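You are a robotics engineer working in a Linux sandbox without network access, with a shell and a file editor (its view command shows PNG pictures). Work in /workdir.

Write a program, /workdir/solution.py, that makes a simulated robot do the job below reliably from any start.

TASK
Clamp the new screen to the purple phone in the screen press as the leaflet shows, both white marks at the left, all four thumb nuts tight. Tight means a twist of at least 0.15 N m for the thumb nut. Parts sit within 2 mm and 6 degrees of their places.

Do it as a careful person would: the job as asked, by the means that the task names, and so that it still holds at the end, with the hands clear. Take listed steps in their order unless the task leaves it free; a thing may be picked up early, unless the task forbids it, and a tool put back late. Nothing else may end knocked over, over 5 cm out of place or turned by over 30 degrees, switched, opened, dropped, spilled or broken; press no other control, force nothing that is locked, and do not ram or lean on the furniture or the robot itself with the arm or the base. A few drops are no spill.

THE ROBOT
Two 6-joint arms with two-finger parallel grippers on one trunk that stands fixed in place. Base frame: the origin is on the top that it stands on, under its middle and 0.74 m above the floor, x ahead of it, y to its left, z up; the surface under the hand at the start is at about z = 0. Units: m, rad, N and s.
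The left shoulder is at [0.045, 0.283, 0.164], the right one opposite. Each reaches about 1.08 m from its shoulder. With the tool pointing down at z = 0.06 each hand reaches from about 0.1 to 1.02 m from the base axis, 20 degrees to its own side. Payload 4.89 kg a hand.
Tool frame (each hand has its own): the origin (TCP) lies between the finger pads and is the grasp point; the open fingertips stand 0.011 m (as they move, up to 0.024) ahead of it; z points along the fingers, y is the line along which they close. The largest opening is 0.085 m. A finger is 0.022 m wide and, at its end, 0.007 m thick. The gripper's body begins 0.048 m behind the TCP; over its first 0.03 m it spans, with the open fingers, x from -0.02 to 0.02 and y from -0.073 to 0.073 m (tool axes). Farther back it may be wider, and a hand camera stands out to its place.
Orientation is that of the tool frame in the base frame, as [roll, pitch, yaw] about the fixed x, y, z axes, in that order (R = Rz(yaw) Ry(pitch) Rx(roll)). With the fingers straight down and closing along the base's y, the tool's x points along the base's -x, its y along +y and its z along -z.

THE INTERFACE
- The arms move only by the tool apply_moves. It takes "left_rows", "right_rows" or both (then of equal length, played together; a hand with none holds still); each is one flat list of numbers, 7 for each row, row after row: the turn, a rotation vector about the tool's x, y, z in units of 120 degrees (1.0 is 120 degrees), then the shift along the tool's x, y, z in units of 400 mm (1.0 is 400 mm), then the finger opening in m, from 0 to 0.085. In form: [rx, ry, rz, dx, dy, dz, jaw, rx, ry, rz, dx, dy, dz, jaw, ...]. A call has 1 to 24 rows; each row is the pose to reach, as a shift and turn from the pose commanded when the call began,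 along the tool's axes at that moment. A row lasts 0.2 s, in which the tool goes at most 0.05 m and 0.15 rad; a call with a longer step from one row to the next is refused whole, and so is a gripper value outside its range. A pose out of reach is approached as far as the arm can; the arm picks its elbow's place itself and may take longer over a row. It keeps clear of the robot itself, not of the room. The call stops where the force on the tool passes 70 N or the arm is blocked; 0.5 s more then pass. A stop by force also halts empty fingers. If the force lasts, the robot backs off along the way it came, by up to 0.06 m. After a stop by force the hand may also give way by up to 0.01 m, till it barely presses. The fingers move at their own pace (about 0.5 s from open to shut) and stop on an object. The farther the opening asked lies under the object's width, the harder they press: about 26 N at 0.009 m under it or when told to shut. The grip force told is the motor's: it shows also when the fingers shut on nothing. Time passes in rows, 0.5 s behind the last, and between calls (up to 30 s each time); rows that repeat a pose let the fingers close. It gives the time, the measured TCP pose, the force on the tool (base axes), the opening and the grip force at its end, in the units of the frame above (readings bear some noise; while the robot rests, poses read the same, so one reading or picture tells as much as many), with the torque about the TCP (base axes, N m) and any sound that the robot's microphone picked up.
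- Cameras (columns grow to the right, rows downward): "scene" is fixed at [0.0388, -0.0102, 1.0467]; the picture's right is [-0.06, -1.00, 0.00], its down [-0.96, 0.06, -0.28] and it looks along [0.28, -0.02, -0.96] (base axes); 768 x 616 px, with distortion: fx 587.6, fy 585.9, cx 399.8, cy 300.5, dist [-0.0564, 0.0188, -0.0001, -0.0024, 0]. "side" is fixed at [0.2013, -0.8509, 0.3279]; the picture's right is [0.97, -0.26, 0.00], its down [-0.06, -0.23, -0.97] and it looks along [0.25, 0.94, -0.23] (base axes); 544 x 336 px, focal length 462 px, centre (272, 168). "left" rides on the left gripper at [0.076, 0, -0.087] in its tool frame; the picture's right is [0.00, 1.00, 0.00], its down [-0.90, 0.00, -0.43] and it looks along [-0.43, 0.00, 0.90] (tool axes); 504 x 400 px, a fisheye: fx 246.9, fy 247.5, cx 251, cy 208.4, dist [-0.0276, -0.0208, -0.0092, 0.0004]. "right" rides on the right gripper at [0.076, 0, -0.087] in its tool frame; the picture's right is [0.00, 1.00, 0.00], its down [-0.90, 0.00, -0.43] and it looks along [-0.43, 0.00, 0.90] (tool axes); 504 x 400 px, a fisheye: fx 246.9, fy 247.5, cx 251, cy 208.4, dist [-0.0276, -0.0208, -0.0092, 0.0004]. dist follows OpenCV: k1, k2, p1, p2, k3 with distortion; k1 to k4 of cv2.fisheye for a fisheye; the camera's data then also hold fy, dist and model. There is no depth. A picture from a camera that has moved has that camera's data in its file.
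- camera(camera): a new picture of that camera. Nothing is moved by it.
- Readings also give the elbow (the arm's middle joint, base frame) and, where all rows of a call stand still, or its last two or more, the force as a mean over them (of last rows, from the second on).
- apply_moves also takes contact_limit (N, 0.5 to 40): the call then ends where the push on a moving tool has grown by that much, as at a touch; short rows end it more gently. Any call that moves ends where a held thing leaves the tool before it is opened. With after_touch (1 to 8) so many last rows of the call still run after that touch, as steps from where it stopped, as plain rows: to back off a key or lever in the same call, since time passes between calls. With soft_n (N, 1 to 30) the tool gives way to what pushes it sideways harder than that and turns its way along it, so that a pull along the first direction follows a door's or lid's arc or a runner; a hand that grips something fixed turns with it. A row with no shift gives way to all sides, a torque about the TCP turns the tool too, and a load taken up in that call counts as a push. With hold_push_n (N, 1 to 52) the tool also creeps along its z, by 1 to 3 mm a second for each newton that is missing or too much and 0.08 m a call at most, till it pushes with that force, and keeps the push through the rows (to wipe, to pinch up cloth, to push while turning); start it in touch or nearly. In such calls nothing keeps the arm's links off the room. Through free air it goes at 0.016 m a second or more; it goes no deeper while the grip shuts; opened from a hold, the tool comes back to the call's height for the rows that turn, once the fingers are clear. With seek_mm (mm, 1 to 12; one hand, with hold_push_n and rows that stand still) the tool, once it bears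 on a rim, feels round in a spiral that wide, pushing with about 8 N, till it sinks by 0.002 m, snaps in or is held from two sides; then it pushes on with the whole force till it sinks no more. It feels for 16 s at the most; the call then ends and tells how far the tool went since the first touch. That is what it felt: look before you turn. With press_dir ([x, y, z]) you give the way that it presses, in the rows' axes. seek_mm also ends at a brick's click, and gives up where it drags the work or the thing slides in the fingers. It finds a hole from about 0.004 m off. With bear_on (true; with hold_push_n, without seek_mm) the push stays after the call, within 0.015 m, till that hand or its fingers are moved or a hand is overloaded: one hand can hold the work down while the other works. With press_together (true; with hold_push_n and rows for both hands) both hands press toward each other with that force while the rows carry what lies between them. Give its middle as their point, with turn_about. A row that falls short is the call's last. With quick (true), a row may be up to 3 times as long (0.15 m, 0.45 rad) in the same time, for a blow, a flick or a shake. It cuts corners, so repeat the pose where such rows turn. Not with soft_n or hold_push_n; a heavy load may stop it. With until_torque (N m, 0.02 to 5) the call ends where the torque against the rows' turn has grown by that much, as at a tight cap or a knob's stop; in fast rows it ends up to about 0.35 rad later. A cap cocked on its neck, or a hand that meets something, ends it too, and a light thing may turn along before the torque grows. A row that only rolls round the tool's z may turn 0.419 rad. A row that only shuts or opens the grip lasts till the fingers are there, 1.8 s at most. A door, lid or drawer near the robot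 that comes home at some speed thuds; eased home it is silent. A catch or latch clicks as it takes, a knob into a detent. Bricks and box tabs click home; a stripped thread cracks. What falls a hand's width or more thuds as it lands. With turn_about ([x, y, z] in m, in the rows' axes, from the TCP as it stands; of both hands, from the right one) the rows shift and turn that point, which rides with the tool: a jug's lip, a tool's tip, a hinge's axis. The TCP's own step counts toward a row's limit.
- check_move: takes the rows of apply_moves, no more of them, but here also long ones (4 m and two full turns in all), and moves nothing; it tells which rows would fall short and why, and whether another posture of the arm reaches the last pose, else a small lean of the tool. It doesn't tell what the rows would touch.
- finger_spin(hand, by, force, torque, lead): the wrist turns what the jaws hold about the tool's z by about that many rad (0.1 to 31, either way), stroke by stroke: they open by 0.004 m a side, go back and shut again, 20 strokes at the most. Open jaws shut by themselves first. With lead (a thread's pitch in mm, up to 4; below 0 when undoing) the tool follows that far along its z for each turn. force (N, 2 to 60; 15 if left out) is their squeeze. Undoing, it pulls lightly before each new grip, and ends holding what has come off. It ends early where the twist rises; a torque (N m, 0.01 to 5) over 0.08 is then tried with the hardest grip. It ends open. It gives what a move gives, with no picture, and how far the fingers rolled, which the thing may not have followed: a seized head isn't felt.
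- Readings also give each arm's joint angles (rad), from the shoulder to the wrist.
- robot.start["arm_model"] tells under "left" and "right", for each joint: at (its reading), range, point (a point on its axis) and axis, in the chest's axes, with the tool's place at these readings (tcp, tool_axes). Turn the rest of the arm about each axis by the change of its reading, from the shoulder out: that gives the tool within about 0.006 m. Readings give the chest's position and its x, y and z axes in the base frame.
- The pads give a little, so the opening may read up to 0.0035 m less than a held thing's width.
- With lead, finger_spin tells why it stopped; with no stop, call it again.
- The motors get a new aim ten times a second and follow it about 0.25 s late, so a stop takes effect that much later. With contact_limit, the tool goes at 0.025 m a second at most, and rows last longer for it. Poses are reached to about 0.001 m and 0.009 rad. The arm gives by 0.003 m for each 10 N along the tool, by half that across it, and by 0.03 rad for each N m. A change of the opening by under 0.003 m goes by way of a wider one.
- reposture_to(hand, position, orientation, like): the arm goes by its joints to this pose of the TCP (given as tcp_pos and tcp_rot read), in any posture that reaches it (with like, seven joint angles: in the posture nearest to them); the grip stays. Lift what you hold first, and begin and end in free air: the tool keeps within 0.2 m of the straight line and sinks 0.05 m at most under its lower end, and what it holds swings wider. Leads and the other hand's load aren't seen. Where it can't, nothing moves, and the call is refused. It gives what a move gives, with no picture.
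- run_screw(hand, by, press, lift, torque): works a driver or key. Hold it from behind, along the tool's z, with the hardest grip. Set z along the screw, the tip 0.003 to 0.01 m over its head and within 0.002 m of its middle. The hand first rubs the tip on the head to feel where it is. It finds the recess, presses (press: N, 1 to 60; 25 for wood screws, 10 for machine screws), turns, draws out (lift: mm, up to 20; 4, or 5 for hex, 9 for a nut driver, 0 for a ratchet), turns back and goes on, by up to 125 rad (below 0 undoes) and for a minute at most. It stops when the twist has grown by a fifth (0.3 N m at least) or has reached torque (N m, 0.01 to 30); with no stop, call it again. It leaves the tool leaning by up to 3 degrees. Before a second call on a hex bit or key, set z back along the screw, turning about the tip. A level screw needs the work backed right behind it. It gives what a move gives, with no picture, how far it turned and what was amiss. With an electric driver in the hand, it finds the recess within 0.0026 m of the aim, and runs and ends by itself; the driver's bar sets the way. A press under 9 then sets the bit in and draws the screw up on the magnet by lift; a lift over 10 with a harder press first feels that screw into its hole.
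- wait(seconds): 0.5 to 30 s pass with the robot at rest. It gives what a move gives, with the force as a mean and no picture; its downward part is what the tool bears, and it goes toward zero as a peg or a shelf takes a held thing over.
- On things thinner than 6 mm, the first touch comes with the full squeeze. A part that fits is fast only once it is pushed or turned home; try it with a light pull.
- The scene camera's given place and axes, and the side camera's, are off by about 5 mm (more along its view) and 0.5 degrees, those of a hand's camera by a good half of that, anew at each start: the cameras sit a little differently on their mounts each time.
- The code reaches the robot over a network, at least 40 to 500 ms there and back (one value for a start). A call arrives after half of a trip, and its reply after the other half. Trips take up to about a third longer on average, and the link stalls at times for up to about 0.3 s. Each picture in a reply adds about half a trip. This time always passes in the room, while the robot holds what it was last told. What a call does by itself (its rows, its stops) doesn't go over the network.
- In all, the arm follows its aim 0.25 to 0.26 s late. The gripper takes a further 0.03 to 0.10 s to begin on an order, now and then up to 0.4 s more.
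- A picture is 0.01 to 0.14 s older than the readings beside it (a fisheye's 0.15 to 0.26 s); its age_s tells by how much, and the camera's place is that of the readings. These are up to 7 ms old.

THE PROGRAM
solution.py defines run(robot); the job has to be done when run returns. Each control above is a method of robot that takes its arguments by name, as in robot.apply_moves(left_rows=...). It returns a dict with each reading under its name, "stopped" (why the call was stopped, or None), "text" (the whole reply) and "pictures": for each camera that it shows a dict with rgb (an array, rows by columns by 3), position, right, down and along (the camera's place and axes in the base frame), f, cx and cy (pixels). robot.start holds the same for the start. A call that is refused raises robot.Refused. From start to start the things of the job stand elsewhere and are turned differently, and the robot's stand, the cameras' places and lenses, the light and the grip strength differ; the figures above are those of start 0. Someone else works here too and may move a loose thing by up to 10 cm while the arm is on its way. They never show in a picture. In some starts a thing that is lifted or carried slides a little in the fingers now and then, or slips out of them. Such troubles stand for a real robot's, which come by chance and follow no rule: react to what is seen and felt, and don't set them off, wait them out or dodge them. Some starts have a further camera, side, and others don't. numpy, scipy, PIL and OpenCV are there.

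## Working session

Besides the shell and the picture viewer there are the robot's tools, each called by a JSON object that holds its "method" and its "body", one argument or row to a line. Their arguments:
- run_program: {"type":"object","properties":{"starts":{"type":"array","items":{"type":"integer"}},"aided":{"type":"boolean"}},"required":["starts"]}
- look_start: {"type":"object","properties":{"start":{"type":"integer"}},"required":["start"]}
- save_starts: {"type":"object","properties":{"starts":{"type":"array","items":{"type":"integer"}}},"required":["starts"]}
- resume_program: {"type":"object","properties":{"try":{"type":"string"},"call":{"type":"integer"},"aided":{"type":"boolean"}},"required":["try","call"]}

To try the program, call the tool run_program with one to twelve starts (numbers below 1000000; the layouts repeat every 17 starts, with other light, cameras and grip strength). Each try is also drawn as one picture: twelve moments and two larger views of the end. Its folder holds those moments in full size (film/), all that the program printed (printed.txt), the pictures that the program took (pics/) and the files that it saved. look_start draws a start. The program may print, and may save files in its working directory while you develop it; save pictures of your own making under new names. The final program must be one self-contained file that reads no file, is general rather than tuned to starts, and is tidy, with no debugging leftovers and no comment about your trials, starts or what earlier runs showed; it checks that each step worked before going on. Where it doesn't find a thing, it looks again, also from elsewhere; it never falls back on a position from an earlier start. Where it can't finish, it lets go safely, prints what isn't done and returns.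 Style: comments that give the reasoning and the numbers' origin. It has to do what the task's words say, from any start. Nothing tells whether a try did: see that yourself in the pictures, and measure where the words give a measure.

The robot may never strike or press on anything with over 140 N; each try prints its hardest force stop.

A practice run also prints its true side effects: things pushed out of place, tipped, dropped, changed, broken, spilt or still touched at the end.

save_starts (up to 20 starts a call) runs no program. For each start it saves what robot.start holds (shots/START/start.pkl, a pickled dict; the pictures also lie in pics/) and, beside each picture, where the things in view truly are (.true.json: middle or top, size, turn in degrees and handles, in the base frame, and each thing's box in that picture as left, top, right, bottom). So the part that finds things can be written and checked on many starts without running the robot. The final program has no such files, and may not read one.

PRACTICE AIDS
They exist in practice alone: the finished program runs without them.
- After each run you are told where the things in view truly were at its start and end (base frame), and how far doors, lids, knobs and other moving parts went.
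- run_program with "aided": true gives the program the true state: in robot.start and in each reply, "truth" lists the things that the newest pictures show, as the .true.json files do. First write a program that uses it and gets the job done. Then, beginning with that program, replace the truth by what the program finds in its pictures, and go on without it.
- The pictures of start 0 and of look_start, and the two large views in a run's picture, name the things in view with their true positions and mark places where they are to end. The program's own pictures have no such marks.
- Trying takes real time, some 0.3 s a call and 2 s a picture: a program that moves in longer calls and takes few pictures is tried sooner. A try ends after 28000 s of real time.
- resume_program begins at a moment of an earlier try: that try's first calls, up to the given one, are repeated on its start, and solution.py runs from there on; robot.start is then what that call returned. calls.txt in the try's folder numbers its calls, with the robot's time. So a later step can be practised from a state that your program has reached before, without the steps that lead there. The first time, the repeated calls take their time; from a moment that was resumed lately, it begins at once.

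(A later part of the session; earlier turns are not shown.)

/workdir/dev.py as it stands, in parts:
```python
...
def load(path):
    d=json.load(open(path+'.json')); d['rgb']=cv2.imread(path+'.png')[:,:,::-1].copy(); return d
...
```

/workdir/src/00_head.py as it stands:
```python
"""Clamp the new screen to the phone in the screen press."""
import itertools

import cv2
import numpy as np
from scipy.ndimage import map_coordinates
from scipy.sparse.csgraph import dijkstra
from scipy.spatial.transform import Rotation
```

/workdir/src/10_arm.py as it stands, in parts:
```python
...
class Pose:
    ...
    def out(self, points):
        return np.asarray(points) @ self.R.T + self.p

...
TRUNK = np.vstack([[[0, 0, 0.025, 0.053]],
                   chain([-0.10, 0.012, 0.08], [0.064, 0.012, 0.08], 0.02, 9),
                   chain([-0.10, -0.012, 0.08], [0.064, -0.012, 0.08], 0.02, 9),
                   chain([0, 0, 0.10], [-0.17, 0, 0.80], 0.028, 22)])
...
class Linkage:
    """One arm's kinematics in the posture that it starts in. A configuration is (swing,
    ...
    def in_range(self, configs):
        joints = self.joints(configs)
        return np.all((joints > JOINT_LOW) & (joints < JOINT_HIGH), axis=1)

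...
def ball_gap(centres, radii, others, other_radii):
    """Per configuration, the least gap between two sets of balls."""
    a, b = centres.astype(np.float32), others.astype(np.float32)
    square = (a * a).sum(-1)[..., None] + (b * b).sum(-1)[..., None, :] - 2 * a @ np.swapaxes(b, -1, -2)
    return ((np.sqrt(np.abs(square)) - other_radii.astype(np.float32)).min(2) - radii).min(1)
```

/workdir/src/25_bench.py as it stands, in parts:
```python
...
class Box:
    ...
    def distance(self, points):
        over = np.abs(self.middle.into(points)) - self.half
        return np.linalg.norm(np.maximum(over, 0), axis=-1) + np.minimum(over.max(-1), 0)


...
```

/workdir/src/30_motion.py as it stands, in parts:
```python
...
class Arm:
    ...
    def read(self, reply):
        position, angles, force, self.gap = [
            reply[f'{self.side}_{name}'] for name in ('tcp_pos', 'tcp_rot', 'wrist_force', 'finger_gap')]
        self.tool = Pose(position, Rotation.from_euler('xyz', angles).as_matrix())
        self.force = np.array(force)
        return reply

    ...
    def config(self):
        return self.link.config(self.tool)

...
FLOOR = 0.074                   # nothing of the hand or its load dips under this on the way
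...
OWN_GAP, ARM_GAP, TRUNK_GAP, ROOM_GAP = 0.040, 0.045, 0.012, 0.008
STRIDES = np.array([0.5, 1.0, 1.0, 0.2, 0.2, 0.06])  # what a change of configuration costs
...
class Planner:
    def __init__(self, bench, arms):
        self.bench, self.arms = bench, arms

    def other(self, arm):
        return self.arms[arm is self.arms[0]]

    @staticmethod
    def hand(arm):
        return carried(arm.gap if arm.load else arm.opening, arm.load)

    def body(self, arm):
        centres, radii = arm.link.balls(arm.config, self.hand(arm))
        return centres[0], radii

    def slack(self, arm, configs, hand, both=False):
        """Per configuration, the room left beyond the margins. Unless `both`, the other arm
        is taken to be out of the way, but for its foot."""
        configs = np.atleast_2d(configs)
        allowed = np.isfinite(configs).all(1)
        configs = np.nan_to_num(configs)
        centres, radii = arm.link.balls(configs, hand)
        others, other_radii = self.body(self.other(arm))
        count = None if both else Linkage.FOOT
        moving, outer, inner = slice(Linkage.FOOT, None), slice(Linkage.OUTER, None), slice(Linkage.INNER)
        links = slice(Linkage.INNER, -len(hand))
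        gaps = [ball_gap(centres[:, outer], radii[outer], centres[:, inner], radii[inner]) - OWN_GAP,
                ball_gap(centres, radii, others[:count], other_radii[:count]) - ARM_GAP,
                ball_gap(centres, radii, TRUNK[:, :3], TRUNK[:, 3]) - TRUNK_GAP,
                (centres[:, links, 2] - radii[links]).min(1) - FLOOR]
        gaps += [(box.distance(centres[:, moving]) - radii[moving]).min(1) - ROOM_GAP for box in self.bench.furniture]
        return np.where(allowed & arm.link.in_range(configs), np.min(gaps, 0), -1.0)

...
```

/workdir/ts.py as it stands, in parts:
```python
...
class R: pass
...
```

```bash
cd /workdir; python3 - <<'E'
import re
p='src/30_motion.py'; s=open(p).read()
old=s[s.index('    def slack(self'):s.index('    @staticmethod\n    def line')]
new='''    def margins(self, arm, configs, hand, both=False):
        """Per configuration, the room left beyond the margins: to the robot itself and to the
        furniture. Unless `both`, the other arm is taken to be out of the way, but for its foot."""
        configs = np.atleast_2d(configs)
        allowed = np.isfinite(configs).all(1)
        configs = np.nan_to_num(configs)
        centres, radii = arm.link.balls(configs, hand)
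        others, other_radii = self.body(self.other(arm))
        count = None if both else Linkage.FOOT
        moving, outer, inner = slice(Linkage.FOOT, None), slice(Linkage.OUTER, None), slice(Linkage.INNER)
        links = slice(Linkage.INNER, -len(hand))
        own = [ball_gap(centres[:, outer], radii[outer], centres[:, inner], radii[inner]) - OWN_GAP,
               ball_gap(centres, radii, others[:count], other_radii[:count]) - ARM_GAP,
               ball_gap(centres, radii, TRUNK[:, :3], TRUNK[:, 3]) - TRUNK_GAP]
        room = [(box.distance(centres[:, moving]) - radii[moving]).min(1) - ROOM_GAP for box in self.bench.furniture]
        room.append((centres[:, links, 2] - radii[links]).min(1) - FLOOR)
        return np.min(own, 0), np.where(allowed & arm.link.in_range(configs), np.min(room, 0), -1.0)

    def slack(self, arm, configs, hand, both=False):
        return np.minimum(*self.margins(arm, configs, hand, both))

    def cost(self, arm, poses, hand, low=()):
        """How awkward it is to work at these tool poses, the first of them among the `low`
        things; infinite if it can't be done. The weights make a close shave by 5 mm count as
        much as a lean of a radian or a long way round."""
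        configs = np.array([arm.link.config(pose) for pose in poses])
        own, room = self.margins(arm, configs, hand)
        # The robot guards against touching itself, so there a near miss is worth a last try.
        if min(room.min(), own.min() + 0.012, own[-1]) < 0:
            return np.inf
        slack = min(own.min(), room.min())
        balls = poses[0].out(hand[:, :3])
        gap = min([(box.distance(balls) - hand[:, 3]).min() for box in low], default=1.0)
        across = (poses[0].p * arm.link.mirror)[1]              # into the other arm's half
        return (30 * max(0.025 - slack, 0) + 200 * (max(-slack, 0) + max(0.004 - gap, 0))
                + np.arccos(min(-poses[0].R[2, 2], 1)) + 3 * max(across - 0.12, 0)
                + 0.4 * np.linalg.norm((configs[-1] - arm.config) * STRIDES))

'''
s=s.replace(old,new); open(p,'w').write(s)
E
export OMP_NUM_THREADS=1; timeout 200 python3 tp.py 14 0
python3 - <<'E'
import json,glob,collections
c=collections.Counter()
for f in glob.glob('/workdir/shots/*/pics/*.true.json'):
    for t in json.load(open(f))['things']: c[t['name']]+=1
print(c)
E
```

```text
L14: ph:l0.7 sc:l0.1 pa:r0.3 pl:r0.1 ba:r0.4 ba:r1.5/0.30@-0.025 bu:r0.9 bu:l2.9/0.80 bu:l0.2 bu:l0.1 nu:l0.0 nu:l0.1 nu:l0.1 nu:r0.3  | rows 304 calls 36 12s
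L0: ph:l0.8 sc:l0.1 pa:l0.3 pl:l0.3 ba:l0.1 ba:l0.2 bu:r0.8 bu:l0.5 bu:l0.4 bu:l0.8 nu:l0.1 nu:l0.1 nu:r0.6 nu:r0.7  | rows 304 calls 34 15s
Counter({'rubber buffer': 816, 'thumb nut': 816, 'clamp bar': 408, 'screen press': 204, 'screenless phone': 204, 'new screen': 204, 'silicone pad': 204, 'pressure plate': 204, 'lid': 164, 'leaflet': 28, 'wash bottle': 12})
```

```bash
cd /workdir; python3 - <<'E'
import cv2
a=cv2.imread('start0/pics/000_side.png'); print(a.shape)
import pickle,numpy as np
s=pickle.load(open('shots/3/start.pkl','rb')); 
for k in range(17):
    s=pickle.load(open(f'shots/{k}/start.pkl','rb')); print(k,round(s['pictures']['scene']['f']),s['pictures']['scene']['rgb'].shape,list(s['pictures']),np.round(s['left_tcp_pos'],2),np.round(s['right_tcp_pos'],2))
E
cat tv.py | head -30
```

```text
(336, 544, 3)
0 588 (616, 768, 3) ['scene', 'right', 'left', 'side'] [0.63 0.22 0.26] [ 0.6  -0.29  0.3 ]
1 712 (616, 768, 3) ['scene', 'right', 'left', 'side'] [0.6  0.2  0.35] [ 0.59 -0.39  0.25]
2 508 (616, 768, 3) ['scene', 'right', 'left', 'side'] [0.6  0.18 0.27] [ 0.67 -0.44  0.27]
3 655 (616, 768, 3) ['scene', 'right', 'left', 'side'] [0.67 0.35 0.28] [ 0.55 -0.12  0.34]
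4 764 (616, 768, 3) ['scene', 'right', 'left', 'side'] [0.2  0.79 0.32] [0.47 0.   0.33]
5 644 (616, 768, 3) ['scene', 'right', 'left', 'side'] [0.55 0.12 0.32] [ 0.59 -0.32  0.24]
6 586 (616, 768, 3) ['scene', 'right', 'left', 'side'] [0.61 0.25 0.35] [ 0.53 -0.17  0.33]
7 679 (616, 768, 3) ['scene', 'right', 'left', 'side'] [0.2  0.79 0.33] [0.47 0.01 0.27]
8 788 (616, 768, 3) ['scene', 'right', 'left', 'side'] [0.56 0.25 0.32] [ 0.57 -0.32  0.31]
9 356 (616, 768, 3) ['scene', 'right', 'left', 'side'] [0.52 0.21 0.29] [ 0.66 -0.31  0.27]
10 784 (616, 768, 3) ['scene', 'right', 'left', 'side'] [0.54 0.16 0.3 ] [ 0.51 -0.23  0.31]
11 682 (616, 768, 3) ['scene', 'right', 'left', 'side'] [0.55 0.1  0.27] [ 0.62 -0.35  0.25]
12 780 (616, 768, 3) ['scene', 'right', 'left', 'side'] [0.53 0.4  0.3 ] [ 0.56 -0.04  0.34]
13 578 (616, 768, 3) ['scene', 'right', 'left', 'side'] [0.61 0.26 0.28] [ 0.52 -0.21  0.27]
14 568 (616, 768, 3) ['scene', 'right', 'left', 'side'] [0.61 0.23 0.31] [ 0.58 -0.26  0.25]
15 706 (616, 768, 3) ['scene', 'right', 'left', 'side'] [0.56 0.21 0.3 ] [ 0.57 -0.27  0.28]
16 617 (616, 768, 3) ['scene', 'right', 'left', 'side'] [0.55 0.42 0.26] [ 0.55 -0.12  0.32]
import pickle, sys, time
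exec(''.join(open('src/'+f).read() for f in ('00_head.py','05_parts.py','10_arm.py','20_vision.py')))
np.set_printoptions(precision=2,suppress=True,linewidth=200)
class A: pass
arm=A(); al=np.array([-0.43,0,0.9028]); al/=np.linalg.norm(al); arm.mount=Pose([0.0762,0,-0.0867],np.array([[0,1,0],np.cross(al,[0,1,0]),al]).T); M0=arm.mount
def mk(rec):
    n,h,o,c,t=rec; tool=Pose(o[h+'_tcp_pos'],Rotation.from_euler('xyz',o[h+'_tcp_rot']).as_matrix()); v=View(c,arm,tool)
    v.hidden=v.masked([tool.out(s) for s in finger_solids(o[h+'_finger_gap'])]); v.balance(); return v
def draw(v,kind,pose,sc=2):
    im=v.rgb[:,:,::-1].copy(); im[v.hidden>0]=im[v.hidden>0]*0.7+[50,0,0]; im=cv2.resize(np.uint8(np.clip(im,0,255)),None,fx=sc,fy=sc,interpolation=cv2.INTER_CUBIC)
    local=v.pose.inverse()@pose; rows=edges_of(kind,local.inverse().p); sp,ac,off,sh=edge_offsets(v,local,rows,None,2)
    for s,o,h in zip(sp,off,sh):
        if h: cv2.circle(im,tuple(np.int32((s+0.5)*sc)),1,(0,255,0) if abs(o)<1 else (0,0,255),-1)
    return im
if __name__=='__main__':
    V=[mk(r) for r in pickle.load(open('runs/004_start0/pics.pkl','rb'))]
    t=time.time(); f=match(V[1],'press',(0.25,0.47),(-0.05,0.17),0); print([(round(s,2),p.p,np.degrees(p.yaw)) for s,p in f],time.time()-t)
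    for sub in ([0,2,4],[1,3,5],[0,1,2,3,4,5],[0,2,4,7],[0,2],range(10)):
      for kind in ('press','filled press'):
        arm.mount=M0; P,sh=calibrate(arm,[V[i] for i in sub],f[0][1],kind); d=M0.inverse()@arm.mount
        print(sub,kind,P.p*1000,round(np.degrees(P.yaw),2),round(sh,2),(arm.mount.p-M0.p)*1000,turn_of(d.R)*1000)
    arm.mount=M0; P,sh=calibrate(arm,V,f[0][1],'press')
    print('single',np.array([np.r_[(lambda q:(q[0].p-P.p)[:2]*1000)(measure(v,'filled press',P))] for v in V]).T)
    print('label',np.array([label_contrast(v,P) for v in V]))
    R=pickle.load(open('runs/005_start0/pics.pkl','rb')); ims=[draw(V[0],'press',P)[100:700,150:850]]
    T={'phone':(.288,.285),'screen':(.382,.285),'buffer':(.496,.398),'nut':(.425,-.07),'bar':(.212,-.143),'pad':(.288,-.181),'plate':(.377,-.175)}
    for i,r in enumerate(R):
        k=r[0]; v=mk(r); x,y=T[k]; t=time.time()
        f=match(v,k,(x-.05,x+.05),(y-.05,y+.05),RISER if k in SLABS else 0); g=f[0][1]; kk=k
        if k in ('phone','screen','plate'): kk,g=tell_slab(v,g)
```

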